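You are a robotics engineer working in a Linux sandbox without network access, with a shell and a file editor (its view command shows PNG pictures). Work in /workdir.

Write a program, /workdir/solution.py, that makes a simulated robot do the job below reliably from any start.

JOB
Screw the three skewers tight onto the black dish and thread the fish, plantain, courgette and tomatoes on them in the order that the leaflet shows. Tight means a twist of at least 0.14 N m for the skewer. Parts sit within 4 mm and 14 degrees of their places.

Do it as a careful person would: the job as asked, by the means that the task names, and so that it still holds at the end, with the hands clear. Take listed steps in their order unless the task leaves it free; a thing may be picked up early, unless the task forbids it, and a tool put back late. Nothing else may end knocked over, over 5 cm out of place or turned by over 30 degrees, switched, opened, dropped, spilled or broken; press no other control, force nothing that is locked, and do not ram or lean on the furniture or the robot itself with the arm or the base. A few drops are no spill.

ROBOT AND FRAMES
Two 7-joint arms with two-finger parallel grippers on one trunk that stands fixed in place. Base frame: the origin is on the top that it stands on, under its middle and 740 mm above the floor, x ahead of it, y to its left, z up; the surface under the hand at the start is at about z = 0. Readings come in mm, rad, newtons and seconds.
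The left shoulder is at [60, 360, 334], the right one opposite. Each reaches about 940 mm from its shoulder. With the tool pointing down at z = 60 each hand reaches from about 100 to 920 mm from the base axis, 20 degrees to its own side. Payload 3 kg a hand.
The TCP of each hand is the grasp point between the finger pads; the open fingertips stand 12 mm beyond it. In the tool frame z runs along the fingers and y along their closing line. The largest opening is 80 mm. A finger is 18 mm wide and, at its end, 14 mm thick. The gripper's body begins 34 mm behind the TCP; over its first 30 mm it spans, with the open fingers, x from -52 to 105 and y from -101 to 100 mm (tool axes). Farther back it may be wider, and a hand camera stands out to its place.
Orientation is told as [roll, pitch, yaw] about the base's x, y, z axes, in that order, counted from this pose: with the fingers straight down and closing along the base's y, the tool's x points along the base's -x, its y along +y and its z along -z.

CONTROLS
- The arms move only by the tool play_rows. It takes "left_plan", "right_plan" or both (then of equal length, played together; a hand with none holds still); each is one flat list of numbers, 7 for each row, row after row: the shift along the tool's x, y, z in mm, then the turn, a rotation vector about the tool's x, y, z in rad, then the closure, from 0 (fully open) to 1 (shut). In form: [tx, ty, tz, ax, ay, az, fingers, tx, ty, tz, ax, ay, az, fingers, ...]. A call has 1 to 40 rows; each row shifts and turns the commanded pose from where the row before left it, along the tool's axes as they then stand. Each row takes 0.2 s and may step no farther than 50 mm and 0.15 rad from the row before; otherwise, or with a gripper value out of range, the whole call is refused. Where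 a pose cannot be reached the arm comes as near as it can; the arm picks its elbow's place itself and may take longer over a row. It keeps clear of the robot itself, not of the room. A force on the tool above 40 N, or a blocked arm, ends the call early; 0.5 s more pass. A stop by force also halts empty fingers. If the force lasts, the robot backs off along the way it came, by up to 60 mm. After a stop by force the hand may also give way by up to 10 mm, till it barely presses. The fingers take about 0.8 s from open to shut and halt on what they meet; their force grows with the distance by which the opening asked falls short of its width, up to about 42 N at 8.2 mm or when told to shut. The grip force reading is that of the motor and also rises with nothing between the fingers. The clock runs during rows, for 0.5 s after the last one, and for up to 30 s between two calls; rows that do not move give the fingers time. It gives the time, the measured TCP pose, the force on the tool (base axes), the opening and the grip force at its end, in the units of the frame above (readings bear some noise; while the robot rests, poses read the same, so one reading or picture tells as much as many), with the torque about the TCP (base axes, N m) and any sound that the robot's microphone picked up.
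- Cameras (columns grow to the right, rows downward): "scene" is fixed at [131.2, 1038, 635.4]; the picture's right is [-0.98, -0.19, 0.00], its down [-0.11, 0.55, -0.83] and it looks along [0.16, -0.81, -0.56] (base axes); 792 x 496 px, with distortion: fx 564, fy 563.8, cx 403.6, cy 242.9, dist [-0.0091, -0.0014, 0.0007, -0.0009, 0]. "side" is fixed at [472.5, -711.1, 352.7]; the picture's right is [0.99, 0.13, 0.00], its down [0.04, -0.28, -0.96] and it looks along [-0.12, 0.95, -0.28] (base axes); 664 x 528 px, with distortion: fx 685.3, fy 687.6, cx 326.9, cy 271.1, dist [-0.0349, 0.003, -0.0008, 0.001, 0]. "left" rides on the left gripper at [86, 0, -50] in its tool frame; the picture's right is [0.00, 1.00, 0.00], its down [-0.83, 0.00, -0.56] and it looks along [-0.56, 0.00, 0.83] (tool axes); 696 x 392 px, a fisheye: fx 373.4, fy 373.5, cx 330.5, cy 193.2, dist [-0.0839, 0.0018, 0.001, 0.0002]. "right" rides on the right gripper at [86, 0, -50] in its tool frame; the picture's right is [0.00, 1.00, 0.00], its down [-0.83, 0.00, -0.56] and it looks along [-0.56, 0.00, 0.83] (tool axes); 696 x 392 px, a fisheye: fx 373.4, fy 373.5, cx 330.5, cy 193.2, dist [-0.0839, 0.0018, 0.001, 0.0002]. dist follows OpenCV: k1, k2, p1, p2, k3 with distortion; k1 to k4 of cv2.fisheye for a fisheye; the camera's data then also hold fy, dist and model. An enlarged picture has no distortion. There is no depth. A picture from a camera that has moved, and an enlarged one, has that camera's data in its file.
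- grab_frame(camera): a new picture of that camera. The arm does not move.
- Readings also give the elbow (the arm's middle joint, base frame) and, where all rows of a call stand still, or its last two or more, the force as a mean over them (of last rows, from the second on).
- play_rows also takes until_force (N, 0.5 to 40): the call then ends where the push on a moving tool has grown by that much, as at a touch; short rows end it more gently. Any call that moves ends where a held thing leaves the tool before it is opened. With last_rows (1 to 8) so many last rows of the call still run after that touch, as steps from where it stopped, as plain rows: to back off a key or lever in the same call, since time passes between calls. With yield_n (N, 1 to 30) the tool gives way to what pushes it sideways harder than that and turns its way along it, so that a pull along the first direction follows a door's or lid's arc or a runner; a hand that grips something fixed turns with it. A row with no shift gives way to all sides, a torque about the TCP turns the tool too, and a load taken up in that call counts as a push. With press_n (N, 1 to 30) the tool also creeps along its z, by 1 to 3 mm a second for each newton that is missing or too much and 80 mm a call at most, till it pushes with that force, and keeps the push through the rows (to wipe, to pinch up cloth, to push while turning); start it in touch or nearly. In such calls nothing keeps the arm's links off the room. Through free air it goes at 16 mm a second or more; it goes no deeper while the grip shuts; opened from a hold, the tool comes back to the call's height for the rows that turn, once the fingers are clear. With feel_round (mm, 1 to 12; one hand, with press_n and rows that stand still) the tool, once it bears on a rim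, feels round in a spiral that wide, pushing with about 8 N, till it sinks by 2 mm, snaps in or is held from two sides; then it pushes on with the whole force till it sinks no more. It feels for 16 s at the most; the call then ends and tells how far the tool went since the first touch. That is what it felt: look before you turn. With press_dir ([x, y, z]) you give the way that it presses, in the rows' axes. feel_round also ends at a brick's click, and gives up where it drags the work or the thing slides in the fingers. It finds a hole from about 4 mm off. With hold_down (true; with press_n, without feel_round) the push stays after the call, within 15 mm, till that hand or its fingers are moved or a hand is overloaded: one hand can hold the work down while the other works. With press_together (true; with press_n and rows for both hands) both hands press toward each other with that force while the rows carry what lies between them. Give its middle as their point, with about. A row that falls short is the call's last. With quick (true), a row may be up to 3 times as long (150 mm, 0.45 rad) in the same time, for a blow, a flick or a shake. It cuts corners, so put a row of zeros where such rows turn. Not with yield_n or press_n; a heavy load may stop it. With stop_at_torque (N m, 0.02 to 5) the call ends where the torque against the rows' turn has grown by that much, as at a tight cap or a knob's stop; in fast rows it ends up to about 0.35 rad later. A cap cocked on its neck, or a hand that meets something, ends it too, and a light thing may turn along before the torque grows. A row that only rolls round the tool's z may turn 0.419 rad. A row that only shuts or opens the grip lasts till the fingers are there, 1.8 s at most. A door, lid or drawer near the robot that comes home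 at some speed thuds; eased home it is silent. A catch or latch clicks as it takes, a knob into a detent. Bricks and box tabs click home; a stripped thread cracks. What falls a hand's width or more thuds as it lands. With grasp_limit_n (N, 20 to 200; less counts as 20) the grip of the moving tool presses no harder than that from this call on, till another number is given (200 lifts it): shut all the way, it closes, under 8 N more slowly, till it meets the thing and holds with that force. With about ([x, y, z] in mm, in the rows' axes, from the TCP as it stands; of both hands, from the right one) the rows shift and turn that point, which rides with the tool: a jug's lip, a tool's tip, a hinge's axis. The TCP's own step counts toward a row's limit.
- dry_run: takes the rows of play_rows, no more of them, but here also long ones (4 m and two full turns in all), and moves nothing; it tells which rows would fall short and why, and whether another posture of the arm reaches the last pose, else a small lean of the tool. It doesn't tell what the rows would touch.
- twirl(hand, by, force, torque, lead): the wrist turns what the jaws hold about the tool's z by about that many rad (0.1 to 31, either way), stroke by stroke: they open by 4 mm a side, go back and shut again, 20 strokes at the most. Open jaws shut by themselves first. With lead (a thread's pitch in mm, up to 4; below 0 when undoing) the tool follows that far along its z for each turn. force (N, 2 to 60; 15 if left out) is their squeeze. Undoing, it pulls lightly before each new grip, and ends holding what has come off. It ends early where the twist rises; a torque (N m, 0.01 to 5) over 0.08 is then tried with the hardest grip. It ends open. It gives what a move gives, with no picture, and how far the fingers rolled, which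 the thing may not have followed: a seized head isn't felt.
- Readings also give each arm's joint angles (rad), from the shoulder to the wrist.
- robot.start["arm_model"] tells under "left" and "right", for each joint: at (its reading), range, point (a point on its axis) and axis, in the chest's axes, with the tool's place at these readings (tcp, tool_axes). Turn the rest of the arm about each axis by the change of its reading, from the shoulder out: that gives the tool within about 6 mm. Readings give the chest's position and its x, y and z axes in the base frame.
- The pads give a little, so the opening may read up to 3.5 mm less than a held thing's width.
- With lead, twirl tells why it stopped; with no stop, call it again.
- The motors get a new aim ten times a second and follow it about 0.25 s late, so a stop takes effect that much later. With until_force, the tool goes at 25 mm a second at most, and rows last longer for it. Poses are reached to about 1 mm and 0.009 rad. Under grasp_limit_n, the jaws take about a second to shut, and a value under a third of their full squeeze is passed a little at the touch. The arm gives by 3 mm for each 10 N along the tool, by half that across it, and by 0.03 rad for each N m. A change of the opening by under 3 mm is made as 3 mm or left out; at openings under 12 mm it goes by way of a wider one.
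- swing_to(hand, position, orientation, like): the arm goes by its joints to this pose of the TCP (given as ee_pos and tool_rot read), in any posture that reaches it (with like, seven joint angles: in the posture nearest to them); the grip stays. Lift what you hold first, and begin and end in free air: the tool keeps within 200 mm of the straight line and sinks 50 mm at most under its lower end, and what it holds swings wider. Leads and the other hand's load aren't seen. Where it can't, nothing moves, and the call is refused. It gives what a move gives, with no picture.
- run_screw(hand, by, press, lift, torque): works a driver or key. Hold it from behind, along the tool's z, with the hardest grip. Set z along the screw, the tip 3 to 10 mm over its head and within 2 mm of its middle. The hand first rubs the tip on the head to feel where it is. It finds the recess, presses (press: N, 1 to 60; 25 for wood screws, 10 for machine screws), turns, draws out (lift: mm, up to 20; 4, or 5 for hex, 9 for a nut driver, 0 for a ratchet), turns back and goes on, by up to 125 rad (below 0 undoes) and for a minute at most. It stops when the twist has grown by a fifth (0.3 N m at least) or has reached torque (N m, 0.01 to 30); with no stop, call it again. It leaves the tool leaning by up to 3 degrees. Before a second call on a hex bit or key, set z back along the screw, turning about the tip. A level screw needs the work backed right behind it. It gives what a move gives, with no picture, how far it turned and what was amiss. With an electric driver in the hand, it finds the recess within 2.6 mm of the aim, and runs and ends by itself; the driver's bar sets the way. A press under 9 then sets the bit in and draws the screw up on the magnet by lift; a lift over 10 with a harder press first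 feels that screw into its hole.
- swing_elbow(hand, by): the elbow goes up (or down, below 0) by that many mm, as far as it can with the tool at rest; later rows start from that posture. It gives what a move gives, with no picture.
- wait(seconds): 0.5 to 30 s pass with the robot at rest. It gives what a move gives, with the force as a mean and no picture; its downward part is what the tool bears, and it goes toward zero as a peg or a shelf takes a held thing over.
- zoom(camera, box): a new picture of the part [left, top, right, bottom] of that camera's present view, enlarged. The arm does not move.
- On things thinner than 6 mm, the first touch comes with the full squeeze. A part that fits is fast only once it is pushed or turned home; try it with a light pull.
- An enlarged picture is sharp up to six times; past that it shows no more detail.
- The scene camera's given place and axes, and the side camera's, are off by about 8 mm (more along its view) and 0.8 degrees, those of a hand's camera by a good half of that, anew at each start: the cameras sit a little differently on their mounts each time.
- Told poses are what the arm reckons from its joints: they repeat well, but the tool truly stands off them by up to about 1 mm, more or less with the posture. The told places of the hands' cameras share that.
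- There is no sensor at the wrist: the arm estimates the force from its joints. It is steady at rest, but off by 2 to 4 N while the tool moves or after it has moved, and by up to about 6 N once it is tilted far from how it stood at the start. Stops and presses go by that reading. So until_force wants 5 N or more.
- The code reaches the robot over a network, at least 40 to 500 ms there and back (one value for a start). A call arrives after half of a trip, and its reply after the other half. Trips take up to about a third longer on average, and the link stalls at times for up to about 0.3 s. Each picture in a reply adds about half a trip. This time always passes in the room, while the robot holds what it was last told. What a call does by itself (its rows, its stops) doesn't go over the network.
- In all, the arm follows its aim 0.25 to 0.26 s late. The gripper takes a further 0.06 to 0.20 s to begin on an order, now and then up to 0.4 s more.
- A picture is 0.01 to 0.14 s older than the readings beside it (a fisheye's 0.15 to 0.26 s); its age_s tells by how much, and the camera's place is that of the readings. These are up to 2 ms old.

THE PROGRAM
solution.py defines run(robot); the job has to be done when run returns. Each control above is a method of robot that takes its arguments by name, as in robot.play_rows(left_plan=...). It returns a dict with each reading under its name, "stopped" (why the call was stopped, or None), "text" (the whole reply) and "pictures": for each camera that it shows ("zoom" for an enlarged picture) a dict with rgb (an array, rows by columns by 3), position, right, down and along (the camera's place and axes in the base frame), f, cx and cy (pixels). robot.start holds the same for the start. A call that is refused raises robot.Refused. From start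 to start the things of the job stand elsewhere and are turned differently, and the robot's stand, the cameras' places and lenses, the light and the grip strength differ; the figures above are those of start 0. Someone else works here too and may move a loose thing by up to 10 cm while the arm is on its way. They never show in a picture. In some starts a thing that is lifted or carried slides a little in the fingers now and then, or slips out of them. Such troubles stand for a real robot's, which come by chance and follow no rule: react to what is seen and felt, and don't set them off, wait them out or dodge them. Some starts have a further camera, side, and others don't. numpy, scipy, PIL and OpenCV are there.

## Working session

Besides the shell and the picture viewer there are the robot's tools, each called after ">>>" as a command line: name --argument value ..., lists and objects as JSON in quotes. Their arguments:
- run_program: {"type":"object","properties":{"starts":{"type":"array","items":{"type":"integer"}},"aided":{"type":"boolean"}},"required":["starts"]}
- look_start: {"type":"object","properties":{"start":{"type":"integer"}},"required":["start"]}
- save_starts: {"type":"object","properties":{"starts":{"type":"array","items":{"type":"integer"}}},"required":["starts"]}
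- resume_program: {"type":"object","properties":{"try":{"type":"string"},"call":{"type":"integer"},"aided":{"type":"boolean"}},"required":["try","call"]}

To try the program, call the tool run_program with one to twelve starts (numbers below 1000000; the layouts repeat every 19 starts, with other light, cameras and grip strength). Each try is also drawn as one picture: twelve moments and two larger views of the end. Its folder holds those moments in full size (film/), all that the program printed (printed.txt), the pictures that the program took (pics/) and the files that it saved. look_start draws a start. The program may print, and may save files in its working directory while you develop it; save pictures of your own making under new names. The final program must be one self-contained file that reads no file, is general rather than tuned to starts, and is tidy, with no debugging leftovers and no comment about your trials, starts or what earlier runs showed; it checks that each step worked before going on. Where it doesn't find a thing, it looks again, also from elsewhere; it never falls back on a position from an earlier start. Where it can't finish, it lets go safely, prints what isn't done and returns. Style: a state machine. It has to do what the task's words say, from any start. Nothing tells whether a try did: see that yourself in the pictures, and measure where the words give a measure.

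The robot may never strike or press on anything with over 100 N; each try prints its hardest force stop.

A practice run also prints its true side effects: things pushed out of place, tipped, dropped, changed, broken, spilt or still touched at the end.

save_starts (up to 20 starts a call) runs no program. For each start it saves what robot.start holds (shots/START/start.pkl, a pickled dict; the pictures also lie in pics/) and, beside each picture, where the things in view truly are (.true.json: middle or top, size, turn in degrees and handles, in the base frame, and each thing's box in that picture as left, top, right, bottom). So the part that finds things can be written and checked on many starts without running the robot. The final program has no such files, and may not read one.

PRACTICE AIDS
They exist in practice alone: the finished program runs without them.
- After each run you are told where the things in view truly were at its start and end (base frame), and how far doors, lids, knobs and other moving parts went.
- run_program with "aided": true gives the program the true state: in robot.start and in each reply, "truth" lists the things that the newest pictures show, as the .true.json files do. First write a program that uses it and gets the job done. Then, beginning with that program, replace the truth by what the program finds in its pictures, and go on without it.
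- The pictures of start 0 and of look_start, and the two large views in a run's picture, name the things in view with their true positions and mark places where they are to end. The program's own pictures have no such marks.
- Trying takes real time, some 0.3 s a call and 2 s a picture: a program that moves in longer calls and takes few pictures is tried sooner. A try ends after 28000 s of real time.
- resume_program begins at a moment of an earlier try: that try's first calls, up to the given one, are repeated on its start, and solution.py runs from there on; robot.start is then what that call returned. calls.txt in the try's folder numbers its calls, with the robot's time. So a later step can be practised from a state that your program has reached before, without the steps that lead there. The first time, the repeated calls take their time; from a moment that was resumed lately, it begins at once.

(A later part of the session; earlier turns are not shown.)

View /workdir/tmp/a.png

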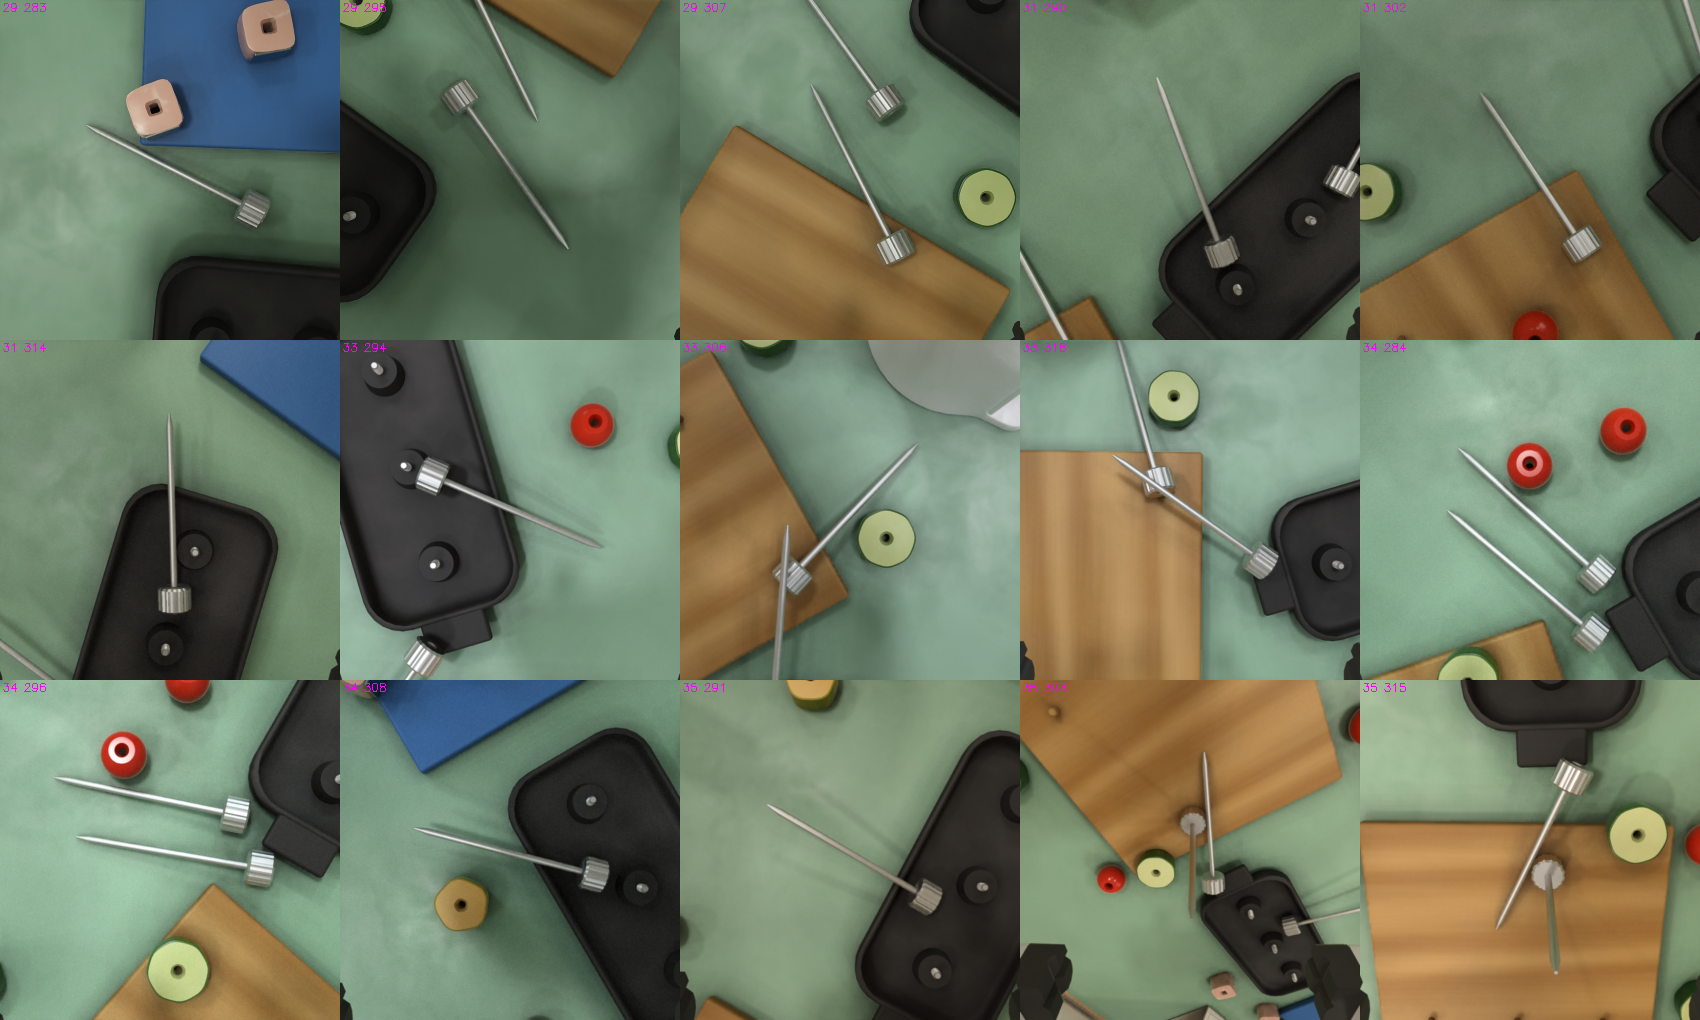

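```bash
cd /workdir && wc -l src/* && cat src/00_head.txt src/a_base.py src/c_colour.py src/c_view.py
```

```text
      5 src/00_head.txt
      0 src/__pycache__
     87 src/a_base.py
     37 src/c_colour.py
    102 src/c_view.py
    176 src/d_things.py
    114 src/dev.py
    167 src/e_arm.py
    322 src/f_scene.py
    220 src/g_plan.py
    559 src/h_job.py
   1789 totalwc: src/__pycache__: Is a directory
```

```bash
cd /workdir && cat src/d_things.py src/e_arm.py
```

```text
from c_view import *
from c_colour import *



def ring(radius, z):
    return np.column_stack([radius * np.cos(AROUND), radius * np.sin(AROUND), np.full(len(AROUND), z)])


def barrel(*levels):
    """A body that is the same upside down, from (radius, z) of its upper half."""
    return np.vstack([ring(radius, side * z) for radius, z in levels for side in (1, -1)])


class Kind:
    """A sort of food. Its hole runs along its own z; skin or a corner marks its own -y."""

    def __init__(self, name, height, body, seed, face=None, corners=0):
        self.name, self.height, self.body = name, height, body
        self.seed, self.face, self.corners = seed, face, corners
        self.reach = np.linalg.norm(body, axis=1).max()


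SQUARE = 18.35 - 1.73 * np.cos(4 * AROUND) + 0.2 * np.cos(8 * AROUND)
PENTAGON = 19.6 + 0.65 * np.cos(5 * (AROUND + np.pi / 2))
BALL = [(15.9 * np.cos(a), 17.0 * np.sin(a)) for a in np.linspace(0.07, 0.965, 7)]
FISH = Kind("fish", 25, barrel((SQUARE, 11), (SQUARE - 0.8, 12.5)), "pink", corners=4)
PLANTAIN = Kind("plantain", 21, barrel((PENTAGON, 9.5), (PENTAGON - 1, 10.5)), "orange", PENTAGON - 1.2, 5)
COURGETTE = Kind("courgette", 17, barrel((20.9, 7.5), (20, 8.5)), "pale", 19.8)
TOMATO = Kind("tomato", 28, barrel(*BALL), "tomato")
SKEWER = Kind("skewer", 0, ring(12, -1), "grey")  # seen by the top of its nut
KINDS = (FISH, PLANTAIN, COURGETTE, TOMATO)
TEETH = 18  # round a nut
DIMMEST = {FISH: 0.3, SKEWER: 0.6}  # of its brightest part: these two have nearly the black dish's hue


def fit(misfit, start, spread, widths=(4, 3, 2, 1.5, 1, 0.7, 0.7, 0.7)):
    """The numbers, within about their spread of the start, that leave the least misfit."""
    start, spread = np.array(start, float), np.array(spread, float)
    x = start.copy()
    for width in widths:
        errors = misfit(x)
        J = np.column_stack([misfit(x + step) - errors for step in np.diag(spread * 0.02)]) / 0.02
        weighted = J.T / (1 + (errors / width) ** 2) / width**2
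        pull = weighted @ errors + (x - start) / spread
        x -= spread * np.linalg.solve(weighted @ J + np.eye(len(x)), pull)
    return x


def agreement(errors):
    """From 0 to 1: the share of the errors that are well under a millimetre."""
    return np.mean(1 / (1 + (errors / 0.8) ** 2))


def disc(size):
    size = int(size) // 2 * 2 + 1
    return cv2.getStructuringElement(cv2.MORPH_ELLIPSE, (size, size))


def patches(mask, thinnest):
    """The labels, areas and middles of a mask's patches, without what is thinner than given."""
    mask = cv2.morphologyEx(mask.astype(np.uint8), cv2.MORPH_OPEN, disc(max(thinnest, 3)))
    _, labels, stats, middles = cv2.connectedComponentsWithStats(mask)
    return labels, stats[1:, cv2.CC_STAT_AREA], middles[1:]


def solid(mask, slit):
    """A mask without its holes, and without slits as narrow as given."""
    closed = cv2.morphologyEx(mask.astype(np.uint8), cv2.MORPH_CLOSE, np.ones((int(slit) // 2 * 2 + 1,) * 2))
    return ndimage.binary_fill_holes(closed)


class Glimpse:
    """What one view shows of a piece: its outline, its cut face and its hole."""

    def __init__(self, view, kind, near, within=9):
        self.view, self.kind = view, kind
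        scale = view.scale(near)
        inside = view.circle(near, kind.reach + within) & view.open
        trusted = cv2.erode(inside.astype(np.uint8), disc(5)) > 0
        if kind in DIMMEST and inside.any():
            light = view.rgb[..., 0] * (view.masks[kind.name] & inside)
            inside &= light > DIMMEST[kind] * np.percentile(light[inside], 95)
        seed = patches(view.masks[kind.seed] & inside, 2.5 * scale)[0] > 0
        labels = patches(view.masks[kind.name] & inside, 1.5 * scale)[0]
        patch = solid(np.isin(labels, labels[seed & (labels > 0)]), 7 * scale)
        self.outline = Outline(view, patch, trusted)
        self.found = patch.sum() > 250 * scale**2 and len(self.outline.pixels) > 40
        self.face = self.hole = None
        if not self.found:
            return
        if kind in (FISH, TOMATO):
            self.hole = self.find_hole(patch, scale)
        elif kind.face is not None and seed.sum() > 300 * scale**2:
            self.face = Outline(view, solid(seed, 7 * scale), trusted)

    def find_hole(self, patch, scale):
        red = cv2.GaussianBlur(self.view.rgb[..., 0].astype(np.float32), (0, 0), 0.6 * scale)
        lid = cv2.morphologyEx(red * patch, cv2.MORPH_CLOSE, np.ones((int(11 * scale) // 2 * 2 + 1,) * 2))
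        depth = (1 - red / (lid + 1)) * cv2.erode(patch.astype(np.uint8), disc(3 * scale))
        if depth.max() < 0.4:
            return None
        labels = ndimage.label(depth > 0.7 * depth.max())[0]
        pixel = ndimage.center_of_mass(labels == labels.flat[depth.argmax()])[::-1]
        return self.view.axes @ self.view.local_rays(pixel)[0]

    def misfit(self, centre, axes):
        kind, sight = self.kind, self.view.eye - centre
        errors = [self.outline.misfit(kind.body @ axes.T + centre)]
        side = 1 if sight @ axes[:, 2] > 0 else -1
        if self.face:
            errors.append(self.face.misfit(ring(kind.face, side * kind.height / 2) @ axes.T + centre))
        if self.hole is not None:
            mouth = side * (kind.height / 2 - 3) * axes[:, 2]
            errors.append(np.repeat(np.cross(mouth - sight, self.hole) * 0.4, 12))
        return np.concatenate(errors)


def crossing(lines):
    """The point nearest to some lines, each given by a point and a direction."""
    across = [np.eye(3) - np.outer(way, way) for _, way in lines]
    return np.linalg.solve(sum(across), sum(a @ point for a, (point, _) in zip(across, lines)))


def adjusted(glimpses, centre, axes, shifts, turns=()):
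    """The pose that fits best, and how well, given the ways in which it may be shifted and turned and how far."""
    if not all(glimpse.found for glimpse in glimpses):
        return centre, axes, 0.0
    ways = np.array([np.r_[shift, 0, 0, 0] for shift in shifts] + [np.r_[0, 0, 0, way] for way in turns])

    def pose(x):
        change = x @ ways
        return centre + change[:3], from_rotvec(change[3:]) @ axes

    def misfit(x):
        return np.concatenate([glimpse.misfit(*pose(x)) for glimpse in glimpses])

    x = fit(misfit, np.zeros(len(ways)), np.ones(len(ways)))
    return *pose(x), agreement(misfit(x))


def fit_piece(glimpses):
    """A piece's centre and axes from two or more glimpses, and how well they agree."""
    kind = glimpses[0].kind
    middle = crossing([(g.view.eye, g.view.axes @ g.outline.facing[:, 2]) for g in glimpses])
    spins = np.arange(4) * np.pi / 2 / kind.corners if kind.corners else [0]
    tilts = [(0, 0)] + [(tilt, way) for tilt in (0.45, 1.0, np.pi / 2) for way in AROUND[::4]]
    trials = [turn("z", way) @ turn("y", tilt) @ turn("z", spin) for tilt, way in tilts for spin in spins]
    trials.sort(key=lambda axes: sum(np.log1p((g.misfit(middle, axes) / 2) ** 2).sum() for g in glimpses))
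    fits = [adjusted(glimpses, middle, axes, 5 * np.eye(3), 0.3 * np.eye(3)) for axes in trials[:4]]
    centre, axes, quality = max(fits, key=lambda found: found[2])
    return centre, axes if axes[2, 2] > 0 else axes @ turn("y", np.pi), quality


def skin_sides(views, centre, axes):
    """A fish chunk's axes, turned in each way that may bring its skin to its own -y."""
    side = np.array([(x, -16.8, z) for x in np.linspace(-9, 9, 7) for z in np.linspace(-7, 7, 5)])
    unseen = []
    for turned in (axes @ turn("z", angle) for angle in AROUND[::10]):
        facing = [-turned[:, 1] @ unit(view.eye - centre + 17 * turned[:, 1]) for view in views]
        view = views[np.argmax(facing)]
        if max(facing) < 0.2:
            unseen.append(turned)
        elif view.sample(view.masks["flesh"], centre + side @ turned.T).mean() < 0.4:
            return [turned]
    return unseen or [axes]


def knurl(view, near):
    """The phases of a nut's teeth, in each sixth of some circles round its rim."""
    centre = adjusted([Glimpse(view, SKEWER, near)], near, np.eye(3), 2 * np.eye(3)[:2])[0]
    angles = np.linspace(0, 2 * np.pi, 10 * TEETH, endpoint=False)
    rim = np.column_stack([np.cos(angles), np.sin(angles), 0 * angles])
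    u, v = view.pixels([centre - UP + radius * rim for radius in np.linspace(11, 12.6, 9)]).T
    light = ndimage.map_coordinates(view.rgb[..., 1].astype(float), [v, u], order=1).reshape(9, -1)
    return np.angle((light * np.exp(1j * TEETH * angles)).reshape(9, 6, -1).sum(axis=2))
from d_things import *

CAMERA = np.array([86.0, 0.0, -50.0])
CAMERA_SIGHT = unit([-0.56, 0.0, 0.83])
HAND_BOXES = [
    [(-21, -102, -46), (21, 102, -34)],  # palm
    [(-32, -103, -105), (32, 103, -44)],  # body
    [(-53, -45, -95), (-28, 45, -50)],  # box behind the body
    [(69, -14, -73), (106, 14, -34)],  # camera
    [(25, -6, -98), (75, 6, -60)],  # camera stalk
    [(-52, -52, -275), (52, 52, -105)],  # wrist
]
CORNERS = np.array(list(itertools.product((0, 1), repeat=3)))


class Trouble(Exception):
    """A step did not go as it should."""


def finger_boxes(opening):
    """The low and high corners of the fingers' parts, in the tool's frame."""
    inner = opening / 2
    one = np.array([[(-9.5, inner, -12), (9.5, inner + 14.5, 12)], [(-11, inner, -34), (11, inner + 27, -8)]])
    return np.r_[one, np.sort(one * [1, -1, 1], axis=1)]


def hand_boxes(opening):
    return np.r_[finger_boxes(opening), HAND_BOXES]


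def corners(boxes):
    return boxes[:, :1] + CORNERS * (boxes[:, 1:] - boxes[:, :1])


class Arm:
    """One arm with its gripper and camera."""

    def __init__(self, robot, side):
        self.robot, self.side = robot, side
        self.outward = 1 if side == "left" else -1
        self.joints = Kinematics(robot.start["arm_model"][side], np.array(robot.start["chest position"]))
        self.reading = robot.start
        self.aim = self.pose()
        self.closure = 0.0
        self.settled = False
        self.parked = False
        self.mount = np.zeros(6)
        self.swell = 0.0
        self.table = None

    def read(self, name):
        return np.array(self.reading[f"{self.side}_{name}"], float)

    def pose(self):
        return self.read("ee_pos"), Rotation.from_euler("xyz", self.read("tool_rot")).as_matrix() @ TOOL_DOWN

    def call(self, control, **arguments):
        """Runs a control of the robot, and tells why it was stopped, if it was."""
        self.reading = getattr(self.robot, control)(**arguments)
        self.settled = control == "wait"
        if self.reading["stopped"] or control == "twirl" or "press_n" in arguments:
            self.aim = self.pose()
        return self.reading["stopped"]

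    def plan(self, rows):
        return {f"{self.side}_plan": [float(x) for row in rows for x in (*row, self.closure)]}

    def rows_to(self, p, R, step):
        start, axes = self.aim
        turning = rotvec(axes.T @ R)
        count = min(40, int(max(np.linalg.norm(p - start), np.linalg.norm(turning) * 250) / step) + 1)
        stages = [axes @ from_rotvec(turning * i / count) for i in range(count)]
        return [np.r_[(p - start) @ stage, turning] / count for stage in stages]

    def can_move(self, p, R):
        return "every row is in reach" in self.robot.dry_run(**self.plan(self.rows_to(p, R, 40)))["text"]

    def feel(self, p, R, step=3, **options):
        """Goes straight toward a pose, and tells why it stopped short, if it did."""
        plan = self.plan(self.rows_to(p, R, step))
        self.aim = np.array(p, float), R
        return self.call("play_rows", **plan, **options)

    def move(self, p, R, step=35):
        stopped = self.feel(p, R, step)
        if stopped or np.linalg.norm(self.pose()[0] - p) > 6:
            self.aim = self.pose()
            raise Trouble(stopped or "the arm fell short of its aim")

    def nudge(self, shift):
        """Shifts the hand from where it truly stands."""
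        self.aim = self.pose()[0], self.aim[1]
        self.move(self.aim[0] + shift, self.aim[1], 10)

    def rise(self, height, step=35):
        p, R = self.aim
        if p[2] < height - 1:
            self.move(np.r_[p[:2], height], R, step)

    def swing(self, p, R, posture):
        """Goes by the joints to a pose; False where the robot knows no way there."""
        orientation = Rotation.from_matrix(R @ TOOL_DOWN).as_euler("xyz")
        try:
            stopped = self.call(
                "swing_to", hand=self.side, position=p.tolist(), orientation=orientation.tolist(), like=posture.tolist()
            )
        except self.robot.Refused:
            return False
        self.parked = False
        if stopped:
            raise Trouble(stopped)
        self.aim = p, R
        return True

    def open(self, opening):
        if abs(self.closure - (1 - opening / 80)) > 0.01:
            self.closure = 1 - opening / 80
            self.call("play_rows", **self.plan(np.zeros((1, 6))))

    def shut(self, force):
        """Grips, and gives the opening that is left."""
        self.closure = 1.0
        self.call("play_rows", **self.plan(np.zeros((3, 6))), grasp_limit_n=force)
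        return float(self.read("opening"))

    def ease_shut(self, widest, narrowest):
        """Closes a little farther each time, till the fingers just press; a large step would squeeze with 20 N."""
        opening = widest
        for _ in range(12):
            self.closure = 1 - opening / 80
            rows = [0, 0, 0, 0, 0, 0, self.closure - 0.06, 0, 0, 0, 0, 0, 0, self.closure]
            self.call("play_rows", **{f"{self.side}_plan": rows})
            force = self.read("gripper_force")
            if 1.2 < force < 9 or opening < narrowest:
                return
            opening += 0.5 if force > 9 else -0.35
        self.open(widest + 5)

    def twirl(self, angle):
        """Spins what the fingers hold; gives how far they rolled, and why they stopped, if they did."""
        stopped = self.call("twirl", hand=self.side, by=angle, force=30, torque=0.2, lead=1.0)
        self.closure = 1 - float(self.read("opening")) / 80
        return float(re.search(r"fingers rolled: (-?[\d.]+)", self.reading["text"])[1]), stopped

    def picture(self):
        if not self.settled:
            self.call("wait", seconds=0.5)
        picture = self.robot.grab_frame(camera=self.side)["pictures"][self.side]
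        if self.table is None:
            self.table = table_colour(picture["rgb"])
        return self.view(picture)

    def enlarged(self, wide, point, radius):
        """A close view round a point that the present wide view shows."""
        height, width = wide.rgb.shape[:2]
        middle = np.clip(wide.pixels(point)[0], 12, [width - 12, height - 12])
        half = max(radius * wide.scale(point), 20)
        extent = np.minimum(half, np.minimum(middle, [width, height] - middle))
        box = [int(x) for x in (*(middle - extent), *(middle + extent))]
        return self.view(self.robot.zoom(camera=self.side, box=box)["pictures"]["zoom"])

    def view(self, picture):
        p, R = self.pose()
        view = View(picture, R, self.mount, self.table)
        padded = finger_boxes(self.read("opening")) + [[-3], [3]]
        view.open = ~np.any([view.cover(p + box @ R.T) for box in corners(padded)], axis=0)
        return view
```

```bash
cd /workdir && cat src/f_scene.py
```

```text
from e_arm import *

WALL = 750.0
BOARD_TOP = 12.0
STUD_SPACING = 73.5
STUD_TOP = 29.0
NUT_HEIGHT = 18.5
NUT_TOP = 36.5
ROD_LENGTH = 126.5
TIP = NUT_TOP + ROD_LENGTH
GRIP_HEIGHT = ROD_LENGTH - 24
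CELL = 4
FLOOR = np.moveaxis(np.mgrid[20:740:CELL, -860:860:CELL], 0, -1).astype(float)


def rounded_box(length, width, radius, z):
    ways = np.linspace(0, 2 * np.pi, 28, endpoint=False) + np.pi / 28
    ways = np.column_stack([np.cos(ways), np.sin(ways)])
    flat = np.sign(ways) * (np.array([length, width]) / 2 - radius) + radius * ways / np.cos(np.pi / 28)
    return np.c_[flat, np.full(28, z)]


def along(outline, spacing):
    """Points all along a closed outline."""
    sides = zip(outline, np.roll(outline, -1, axis=0))
    return np.vstack([np.linspace(a, b, int(np.linalg.norm(b - a) / spacing) + 1, endpoint=False) for a, b in sides])


def balls(points, radius):
    points = np.reshape(points, (-1, 3))
    return np.c_[points, np.full(len(points), radius)]


def column(x, y, top, radius):
    return balls([(x, y, z) for z in np.arange(0, top, radius / 2)], radius)


ROBOT_COLUMNS = np.r_[
    column(60, 360, 420, 66),
    column(60, -360, 420, 66),
    balls([(60, side * 360, z) for side in (1, -1) for z in (0, 260, 334)], 76),
    column(0, 0, 100, 52),  # the stand between the arms, its plate and its pole
    balls([(x, y, 103) for x in (30, 57) for y in (-16, 16)], 24),
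    column(-25, 0, 800, 45),
]


class Thing:
    """A piece of food or a skewer. Its axes are None till it has been seen from near."""

    def __init__(self, kind, centre, axes=None):
        self.kind, self.centre, self.axes = kind, np.array(centre, float), axes
        self.failures = 0

    def breadth(self):
        """A held thing's width between the fingers."""
        return 5 if self.kind is SKEWER else np.ptp(self.kind.body @ self.axes[1])

    def opening(self):
        return max(self.breadth() + 15, 26)

    def balls(self):
        axes = np.eye(3) if self.axes is None else self.axes
        if self.kind is SKEWER:
            rod = np.outer(np.linspace(0, ROD_LENGTH - 2.5, 32), axes[:, 2])
            return np.r_[balls(self.centre + rod, 2.5), balls(self.centre + ring(8, -4)[::4] @ axes.T, 5)]
        if self.axes is None:
            return balls(self.centre, self.kind.reach + 3)
        return np.r_[balls(self.centre + self.kind.body @ axes.T, 1), balls(self.centre, self.kind.height / 2)]


def resting_pose(glimpses, near):
    """A loose thing's pose, and how well it fits; one that stands upright is put level on the table or a board."""
    kind = glimpses[0].kind
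    if kind is SKEWER:
        return adjusted(glimpses, np.r_[near[:2], BOARD_TOP + NUT_HEIGHT], np.eye(3), 5 * np.eye(3)[:2])
    centre, axes, quality = fit_piece(glimpses)
    up = axes[:, np.abs(axes[2]).argmax() if kind is FISH else 2]
    if abs(up[2]) < np.cos(np.radians(9)):
        return centre, axes, quality
    level = from_rotvec(np.cross(up, UP) * np.sign(up[2])) @ axes
    for height in np.array([0, BOARD_TOP]) + (kind.body @ level[2]).max():
        if abs(centre[2] - height) < 4:
            centre[2] = height
    return adjusted(glimpses, centre, level, 3 * np.eye(3)[:2], [0.1 * UP])[:2] + (quality,)


class Slab:
    """A flat thing of a known shape on the table: its middle and the way of its long side."""

    def __init__(self, x, y, yaw):
        self.numbers = np.array([x, y, yaw])
        self.axes = turn("z", yaw)

    def place(self, points):
        return np.array(points, float) @ self.axes.T + [*self.numbers[:2], 0]

    def outline(self, view, within):
        """The rim of the patch of its colour, as far as that lies near where its rim should."""
        grown, shrunk = (along(rounded_box(*np.add(self.size, 2 * d), 30, 12), 20) for d in (within, -within))
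        band = view.cover(self.place(grown)) & ~view.cover(self.place(shrunk))
        labels, areas, _ = patches(view.masks[self.colour], 3)
        patch = np.isin(labels, 1 + np.flatnonzero(areas > 1000 * view.scale(self.place(0 * UP)) ** 2))
        return Outline(view, ndimage.binary_fill_holes(patch), band & view.open, 240)

    def misfit(self, outline, swell):
        """The swell is how many pixels the patch looks larger all round than it is."""
        errors = np.min([outline.misfit(self.place(body)) for body in self.bodies], axis=0)
        return errors - swell / outline.view.scale(self.place(0 * UP))

    def refitted(self, views, swell, within):
        """The thing as the views show it, and how well they agree on it."""
        outlines = [o for o in (self.outline(view, within) for view in views) if len(o.pixels) > 100]
        if not outlines:
            return self, 0.0

        def misfit(numbers):
            return np.concatenate([type(self)(*numbers).misfit(outline, swell) for outline in outlines])

        numbers = fit(misfit, self.numbers, [8, 8, 0.08])
        return type(self)(*numbers), agreement(misfit(numbers))


class Dish(Slab):
    """The black dish, whose own x points to its tab."""

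    colour, size = "black", (235, 120)
    bodies = (
        np.r_[rounded_box(235, 120, 30, 17), rounded_box(229, 117, 27, 0)],
        np.r_[rounded_box(40, 49, 2, 16), rounded_box(40, 49, 2, 12)] + [121.5, 0, 0],
    )

    def stud(self, index, z):
        return self.place([(index - 1) * STUD_SPACING, 0, z])

    def balls(self):
        rim = np.r_[along(rounded_box(230, 115, 28, 15), 4), along(self.bodies[1][:28], 4) - [0, 0, 2]]
        bottom = [(x, y, 2) for x in range(-104, 105, 8) for y in range(-48, 49, 8)]
        return np.r_[balls(self.place(rim), 2.5), balls(self.place(bottom), 4)]


class WoodenBoard(Slab):
    colour, size = "orange", (238, 208)
    bodies = (np.r_[rounded_box(*size, 1, BOARD_TOP), rounded_box(*size, 1, 0)],)

    def balls(self):
        top = [(x, y, BOARD_TOP - 2) for x in range(-114, 115, 6) for y in range(-99, 100, 6)]
        return balls(self.place(np.r_[along(rounded_box(235, 205, 1, BOARD_TOP - 2), 3), top]), 1.5)

    def covers(self, point):
        return (abs((point - self.place(0 * UP)) @ self.axes)[:2] < np.divide(self.size, 2)).all()


class BlueBoard(WoodenBoard):
    colour = "blue"


class Post:
    """One of the dish's studs with what stands on it."""

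    def __init__(self, index, recipe):
        self.index, self.recipe = index, recipe
        self.has_skewer = self.screwed = self.tight = False
        self.threaded = 0

    def level(self, count):
        """The height of the top of so many pieces."""
        return NUT_TOP + sum(kind.height for kind in self.recipe[:count])

    def balls(self, dish):
        parts = [balls(dish.stud(self.index, 0) + ring(9, 13)[::4], 5), balls(dish.stud(self.index, 25), 4)]
        if self.has_skewer:
            parts.append(Thing(SKEWER, dish.stud(self.index, NUT_TOP + 4 * (not self.screwed))).balls())
        for n, kind in enumerate(self.recipe[: self.threaded]):
            parts.append(Thing(kind, dish.stud(self.index, self.level(n) + kind.height / 2), dish.axes).balls())
        return np.vstack(parts)


def votes(views, names, z):
    """For each cell of the table, how many views show one of these materials at this height over it."""
    cells = np.c_[FLOOR.reshape(-1, 2), np.full(FLOOR.size // 2, z)]
    total = sum(view.sample(np.any([view.masks[n] for n in names], axis=0) & view.open, cells) * 1 for view in views)
    return total.reshape(FLOOR.shape[:2])


def largest(cells, thinnest):
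    labels, areas, _ = patches(cells, thinnest / CELL)
    return labels == 1 + areas.argmax() if len(areas) else labels > 0


def rectangle(cells):
    """The middle of the smallest rectangle round some cells, and the way of its long side."""
    middle, (length, width), degrees = cv2.minAreaRect(np.float32(FLOOR[cells]))
    return *middle, np.radians(degrees + 90 * (width > length))


class Scene:
    """What is known of the table and the things on it."""

    def __init__(self, recipes):
        self.posts = [Post(index, recipe) for index, recipe in enumerate(recipes)]
        self.dish = None
        self.boards, self.loose = [], []
        self.furniture = ROBOT_COLUMNS
        self.table = self.bare = self.leaflet = np.zeros(FLOOR.shape[:2], bool)

    def map_table(self, views):
        """Finds the bare table, the boards and the leaflet."""
        self.bare = patches(votes(views, ["table"], 0) > 0, 5)[0] > 0
        self.table = self.hull(largest(self.bare, 20), box=True)
        boards = [self.showing(views, board.colour, BOARD_TOP) for board in (WoodenBoard, BlueBoard)]
        if not all(cells.any() for cells in boards):
            raise Trouble("a board is not to be seen")
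        self.boards = [
            board(*rectangle(cells)).refitted(views, 0, 14)[0] for board, cells in zip((WoodenBoard, BlueBoard), boards)
        ]
        covered = self.table & ~np.any([self.bare, self.showing(views, "black", 15), *map(self.hull, boards)], axis=0)
        covered = ndimage.binary_opening(covered & (FLOOR[..., 0] > 400), np.ones((15, 15)))
        self.leaflet = self.hull(largest(covered, 20))
        ramp = np.minimum(np.cumsum(self.leaflet, axis=0) * CELL * 2 - CELL, 280)
        leaflet = balls(np.c_[FLOOR[self.leaflet], ramp[self.leaflet]], 1.5)
        self.furniture = np.vstack([ROBOT_COLUMNS, leaflet, *(board.balls() for board in self.boards)])

    def showing(self, views, name, z):
        """The largest stretch of the table where most views show this material at this height."""
        others = [other for other in ("table", "black", "grey", "blue") if other != name]
        cells = ndimage.binary_fill_holes(votes(views, [name], z) > votes(views, others, z))
        return largest(cells & self.table, 50)

    @staticmethod
    def hull(cells, box=False):
        """The cells within the convex hull of some cells, or within the smallest rectangle round them."""
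        points = np.int32(np.argwhere(cells)[:, ::-1])
        filled = np.zeros(cells.shape, np.uint8)
        if len(points):
            outline = cv2.boxPoints(cv2.minAreaRect(points)).round() if box else cv2.convexHull(points)
            cv2.fillConvexPoly(filled, np.int32(outline), 1)
        return filled > 0

    @staticmethod
    def within(cells, point):
        i, j = np.round((point[:2] - FLOOR[0, 0]) / CELL).astype(int)
        return 0 <= i < cells.shape[0] and 0 <= j < cells.shape[1] and cells[i, j]

    def find_dish(self, views, swell=0.0):
        """The dish as the views show it anywhere on the table, or None."""
        cells = self.showing(views, "black", 15)
        if cells.sum() * CELL**2 < 15000:
            return None
        *middle, yaw = rectangle(cells)
        guesses = [Dish(*(middle - 9 * turn("z", a)[:2, 0]), a) for a in (yaw, yaw + np.pi)]
        if self.dish:
            guesses = [max(guesses, key=lambda guess: guess.axes[:, 0] @ self.dish.axes[:, 0])]
        return max((guess.refitted(views, swell, 28) for guess in guesses), key=lambda found: found[1])[0]

    def sightings(self, view, kind):
        """Where a wide view shows patches of the colour and size of a loose thing of this kind."""
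        stacks = [self.dish.stud(p.index, z) for p in self.posts if p.threaded for z in range(45, 135, 15)]
        labels, areas, middles = patches(view.masks[kind.seed] & view.open, 3)
        places = []
        for label, (area, pixel) in enumerate(zip(areas, middles), 1):
            place = view.at_height(pixel, 30 if kind is SKEWER else 20)[0]
            sight, scale = unit(place - view.eye), view.scale(place)
            if not (sight[2] < -0.6 and kind.reach**2 * 0.35 < area / scale**2 < kind.reach**2 * 4.5):
                continue
            spread = np.linalg.norm(np.argwhere(labels == label)[:, ::-1] - pixel, axis=1).max() / scale
            allowed = self.boards[0].covers(place) if kind is SKEWER else self.within(self.table & ~self.leaflet, place)
            threaded = any(np.linalg.norm(np.cross(point - view.eye, sight)) < 24 for point in stacks)
            if spread < kind.reach + 12 and allowed and not threaded:
                places.append(place)
        return places

    def find_things(self, views):
        """Lists the loose things anew: of each kind as many as are still wanted, the most often seen."""
        earlier, self.loose = self.loose, []
        for kind in (SKEWER, *KINDS):
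            seen = [(place, view.eye) for view in views for place in self.sightings(view, kind)]
            seen.sort(key=lambda pair: unit(pair[0] - pair[1])[2])
            groups = []
            for place, eye in seen:
                group = next((g for g in groups if np.linalg.norm(g[0] - place) < 25), None)
                groups.append([place]) if group is None else group.append(place)
            groups.sort(key=len, reverse=True)
            self.loose += [Thing(kind, group[0]) for group in groups[: self.wanted(kind)]]
        for thing, old in itertools.product(self.loose, earlier):
            if thing.kind is old.kind and np.linalg.norm((thing.centre - old.centre)[:2]) < 15:
                thing.failures = old.failures

    def wanted(self, kind):
        if kind is SKEWER:
            return sum(not post.has_skewer for post in self.posts)
        return sum(post.recipe[post.threaded :].count(kind) for post in self.posts)

    def follow(self, view, in_hand=None):
        """Notes where a wide view shows that things have been moved; gives where it shows each."""
        shown = {}
        for kind in (SKEWER, *KINDS):
            things = [thing for thing in self.loose if thing.kind is kind and thing is not in_hand]
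            places = self.sightings(view, kind) if things else []
            pairs = sorted(
                (np.linalg.norm((thing.centre - place)[:2]), i, j)
                for (i, thing), (j, place) in itertools.product(enumerate(things), enumerate(places))
            )
            taken = []
            for distance, i, j in pairs:
                thing = things[i]
                if thing in shown or j in taken or distance > 140:
                    continue
                if distance > 15:
                    if not view.sample(view.open, thing.centre)[0]:
                        continue
                    thing.centre, thing.axes = places[j], None
                shown[thing] = places[j]
                taken.append(j)
        return shown

    def obstacles(self, *without):
        """Everything that a hand must keep off, as balls."""
        parts = [self.furniture] + [thing.balls() for thing in self.loose if thing not in without]
        if self.dish:
            parts += [self.dish.balls()] + [post.balls(self.dish) for post in self.posts if post not in without]
        return np.vstack(parts)
```

```bash
cd /workdir && cat src/00_head.txt src/a_base.py src/c_colour.py src/c_view.py
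```

```text
"""Screws three skewers onto the black dish and threads the food on them as the leaflet shows.

Lengths are in mm, angles in rad, places in the robot's base frame. Things are found by their
colours in the hand cameras' pictures, and measured by fitting their shapes to their outlines.
"""
import copy
import itertools
import re

import cv2
import numpy as np
from scipy import ndimage
from scipy.spatial.transform import Rotation

UP = np.array([0.0, 0.0, 1.0])
AROUND = np.linspace(0, 2 * np.pi, 40, endpoint=False)
TOOL_DOWN = np.diag([-1.0, 1.0, -1.0])
ELBOW_UP = (0, 1, 3, 4, 5, 6)  # the joints that move; the third stays at 0
DRAWN_IN = (-0.87, 0, 2.56, 0, 1.45)  # joints 2 to 6 with the hand high and near the shoulder


def turn(axis, angle):
    """Rotation matrix about a unit axis, or about 'x', 'y' or 'z'."""
    x, y, z = np.eye(3)["xyz".index(axis)] if isinstance(axis, str) else axis
    k = np.array([[0, -z, y], [z, 0, -x], [-y, x, 0]])
    return np.eye(3) + np.sin(angle) * k + (1 - np.cos(angle)) * k @ k


def rotvec(R):
    return cv2.Rodrigues(np.ascontiguousarray(R))[0].ravel()


def from_rotvec(v):
    return cv2.Rodrigues(np.array(v, float))[0]


def unit(v):
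    return np.asarray(v, float) / np.linalg.norm(v)


def hand_axes(yaw, lean=0.0, roll=0.0):
    """Tool axes with the fingers down; a lean above 0 raises the camera's side."""
    return turn("z", yaw) @ turn("x", roll) @ turn("y", lean) @ TOOL_DOWN


class Kinematics:
    """One arm's joints, from the model that the robot tells."""

    def __init__(self, model, chest):
        self.at = np.array(model["at"])
        self.low, self.high = np.array(model["range"]).T
        self.points = np.array(model["point"]) + chest
        self.axes = np.array([unit(a) for a in model["axis"]])
        self.tcp = np.array(model["tcp"]) + chest
        self.tool = Rotation.from_matrix(np.array(model["tool_axes"]).T).as_matrix()
        self.shoulder = self.points[0]

    def forward(self, q):
        """The tool's place and axes, and each joint's point and axis."""
        R, t = np.eye(3), np.zeros(3)
        points, axes = np.empty((7, 3)), np.empty((7, 3))
        for i in range(7):
            points[i], axes[i] = R @ self.points[i] + t, R @ self.axes[i]
            R = R @ from_rotvec(self.axes[i] * (q[i] - self.at[i]))
            t = points[i] - R @ self.points[i]
        return R @ self.tcp + t, R @ self.tool, points, axes

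    def solve(self, p, R, seed, free=range(7), margin=0.06):
        """Joint angles near the seed that reach the pose, or None."""
        q, free = np.array(seed, float), list(free)
        for _ in range(30):
            here, axes_now, points, axes = self.forward(q)
            error = np.r_[(p - here) / 300, rotvec(R @ axes_now.T)]
            if np.abs(error).max() < 2e-3:
                return q
            J = np.c_[np.cross(axes, here - points) / 300, axes].T[:, free]
            step = J.T @ np.linalg.solve(J @ J.T + 1e-3 * np.eye(6), error)
            q[free] += step * min(1, 0.5 / np.abs(step).max())
            q = np.clip(q, self.low + margin, self.high - margin)
        return None

    def posture(self, p, R):
        """The elbow-up joint angles for a pose, or None."""
        wrist = p - 210 * R[:, 2] - self.shoulder
        if not 170 < np.linalg.norm(wrist) < 790:
            return None
        seed = np.array([np.arctan2(wrist[1], wrist[0]) * self.axes[0, 2], 0.2, 0, 2.0, 0, 1.0, 0])
        left_over = rotvec(self.forward(seed)[1].T @ R)
        seed[6] = left_over[2] * np.sign(self.axes[6] @ self.tool[:, 2])
        middle = (self.low[6] + self.high[6]) / 2
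        seed[6] = (seed[6] - middle + np.pi) % (2 * np.pi) - np.pi + middle
        return self.solve(p, R, seed, free=ELBOW_UP, margin=0.12)
from a_base import *


def table_colour(rgb):
    """The mean colour of the green table in a wide picture."""
    r, g, b = pixels = rgb[::3, ::3].reshape(-1, 3).T.astype(float)
    return np.median(pixels[:, (g > 1.08 * r) & (g > 1.03 * b) & (g > 50)], axis=1)


def materials(rgb, table):
    """A mask for each material, from colours balanced so that the table is grey."""
    colour = cv2.GaussianBlur(rgb.astype(np.float32), (0, 0), 0.8) / np.float32(table) + 0.02
    light = colour.sum(axis=2)
    red, blue = (colour[..., 0] - colour[..., 1]) / light, colour[..., 2] / light
    light = light / np.percentile(light[::4, ::4], 75)
    lit, glaring = light > 0.12, rgb[..., :2].min(axis=2) > 235
    orange = lit & (red > 0.09) & (red < 0.33) & (blue < 0.26) & (blue < 0.37 - 0.6 * red)
    olive = lit & (blue < 0.22) & (blue < 0.31 - 0.87 * red)
    pale = (red > 0.03) & (red < 0.09) & (blue > 0.21) & (blue < 0.305 + 0.03 * glaring) & (light > 0.6)
    pink = lit & (red > 0.04) & (red < 0.3) & (blue > 0.281 - 0.2 * red) & (blue < 0.4)
    neutral = (red > 0.03) & (red < 0.14) & (abs(blue - 0.335) < 0.065)
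    return {
        "table": lit & (abs(red) < 0.03) & (abs(blue - 0.325) < 0.035),
        "blue": lit & (blue > 0.42),
        "black": neutral & (light < 0.5) | (light < 0.18),
        "grey": neutral & (red < 0.11) & (blue > 0.275 + 0.3 * red) & (light > 0.5),
        "orange": orange & ~olive,
        "olive": olive & (red > 0.05),
        "pale": pale,
        "flesh": pink & (red > 0.075),
        "pink": pink & (red > 0.1) & (light > 0.45),
        "tomato": lit & (red > 0.3) & (blue > 0.26 - 0.45 * red),
        "plantain": orange | lit & (red > 0) & (red < 0.33) & (blue < 0.26),
        "courgette": pale | lit & (red < 0.1) & (blue < 0.285 - 0.2 * red),
        "fish": pink,
        "skewer": neutral & (red < 0.11) & (blue > 0.275 + 0.3 * red) & (light > 0.5),
    }
from c_colour import *


class View:
    """A hand camera's picture, placed by the measured error of its mount."""

    def __init__(self, picture, tool, mount, table):
        self.rgb = picture["rgb"]
        self.masks = materials(self.rgb, table)
        self.told_eye = np.array(picture["position"], float)
        self.told_axes = np.column_stack([picture[k] for k in ("right", "down", "along")])
        self.focal = np.array([picture["f"], picture.get("fy", picture["f"])])
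        self.middle = np.array([picture["cx"], picture["cy"]])
        self.fisheye = np.array(picture["dist"]) if picture.get("model") == "fisheye" else None
        self.open = np.ones(self.rgb.shape[:2], bool)
        self.tool = tool
        self.place(mount)

    def place(self, mount):
        self.eye = self.told_eye + self.tool @ mount[:3]
        self.axes = from_rotvec(self.tool @ mount[3:]) @ self.told_axes

    def pixels(self, points):
        local = (np.reshape(points, (-1, 3)) - self.eye) @ self.axes
        if self.fisheye is None:
            return local[:, :2] / np.maximum(local[:, 2:], 1) * self.focal + self.middle
        off = np.linalg.norm(local[:, :2], axis=1, keepdims=True) + 1e-9
        angle = np.minimum(np.arctan2(off, local[:, 2:]), 1.45)
        bent = angle * np.polyval(np.r_[self.fisheye[::-1], 1], angle**2)
        return local[:, :2] / off * bent * self.focal + self.middle

    def local_rays(self, pixels):
        flat = (np.reshape(pixels, (-1, 2)) - self.middle) / self.focal
        if self.fisheye is not None:
            flat = cv2.fisheye.undistortPoints(flat[None], np.eye(3), self.fisheye)[0]
        rays = np.c_[flat, np.ones(len(flat))]
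        return rays / np.linalg.norm(rays, axis=1, keepdims=True)

    def scale(self, point):
        """Pixels for each mm at a point."""
        return self.focal[0] / np.linalg.norm(point - self.eye)

    def circle(self, point, radius):
        """The mask of a ball round a point."""
        ahead = unit(point - self.eye)
        side = unit(np.cross(ahead, self.axes[:, 1]))
        rim = point + radius * (np.outer(np.cos(AROUND), side) + np.outer(np.sin(AROUND), np.cross(ahead, side)))
        return self.cover(rim)

    def cover(self, points):
        """The mask of the convex hull of some points."""
        mask = np.zeros(self.rgb.shape[:2], np.uint8)
        return cv2.fillConvexPoly(mask, cv2.convexHull(np.int32(self.pixels(points).round())), 1) > 0

    def without(self, bodies):
        """This view with what some bodies hide left out."""
        view = copy.copy(self)
        for points in bodies:
            view.open = view.open & ~ndimage.binary_dilation(self.cover(points), iterations=8)
        return view

    def sample(self, mask, points):
        """The mask's values where the points show; False for those out of the picture or seen too flatly."""
        points = np.reshape(points, (-1, 3))
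        u, v = self.pixels(points).round().astype(int).T
        offsets = points - self.eye
        steep = offsets[:, 2] < -0.55 * np.linalg.norm(offsets, axis=1)
        shown = steep & (u >= 0) & (v >= 0) & (u < mask.shape[1]) & (v < mask.shape[0])
        return shown & mask[v * shown, u * shown]

    def at_height(self, pixels, z):
        rays = self.local_rays(pixels) @ self.axes.T
        return self.eye + rays * (z - self.eye[2]) / np.minimum(rays[:, 2:], -0.05)


class Outline:
    """The rim of a patch in a view, to be compared with a convex body."""

    def __init__(self, view, patch, trusted, most=140):
        rows, cols = np.nonzero((patch[:, 1:] != patch[:, :-1]) & trusted[:, 1:])
        across = np.c_[cols + 0.5, rows]
        rows, cols = np.nonzero((patch[1:] != patch[:-1]) & trusted[1:])
        pixels = np.r_[across, np.c_[cols, rows + 0.5]]
        self.pixels = pixels[np.random.default_rng(0).permutation(len(pixels))[:most]]
        self.view = view
        if not len(pixels):
            return
        rays = view.local_rays(self.pixels)
        ahead = unit(rays.mean(axis=0))
        side = unit(np.cross([0, 1, 0], ahead))
        self.facing = np.column_stack([side, np.cross(ahead, side), ahead])
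        rays = rays @ self.facing
        self.flat = rays[:, :2] / rays[:, 2:]

    def misfit(self, vertices):
        """How many mm each point of the rim lies outside the body's silhouette."""
        local = (vertices - self.view.eye) @ (self.view.axes @ self.facing)
        flat = local[:, :2] / local[:, 2:]
        hull = flat[cv2.convexHull(np.float32(flat * 1000), returnPoints=False)[:, 0]]
        edges = np.roll(hull, -1, axis=0) - hull
        normals = edges[:, ::-1] * [1, -1] / (np.linalg.norm(edges, axis=1, keepdims=True) + 1e-12)
        return (self.flat @ normals.T - (hull * normals).sum(axis=1)).max(axis=1) * local[:, 2].mean()
```

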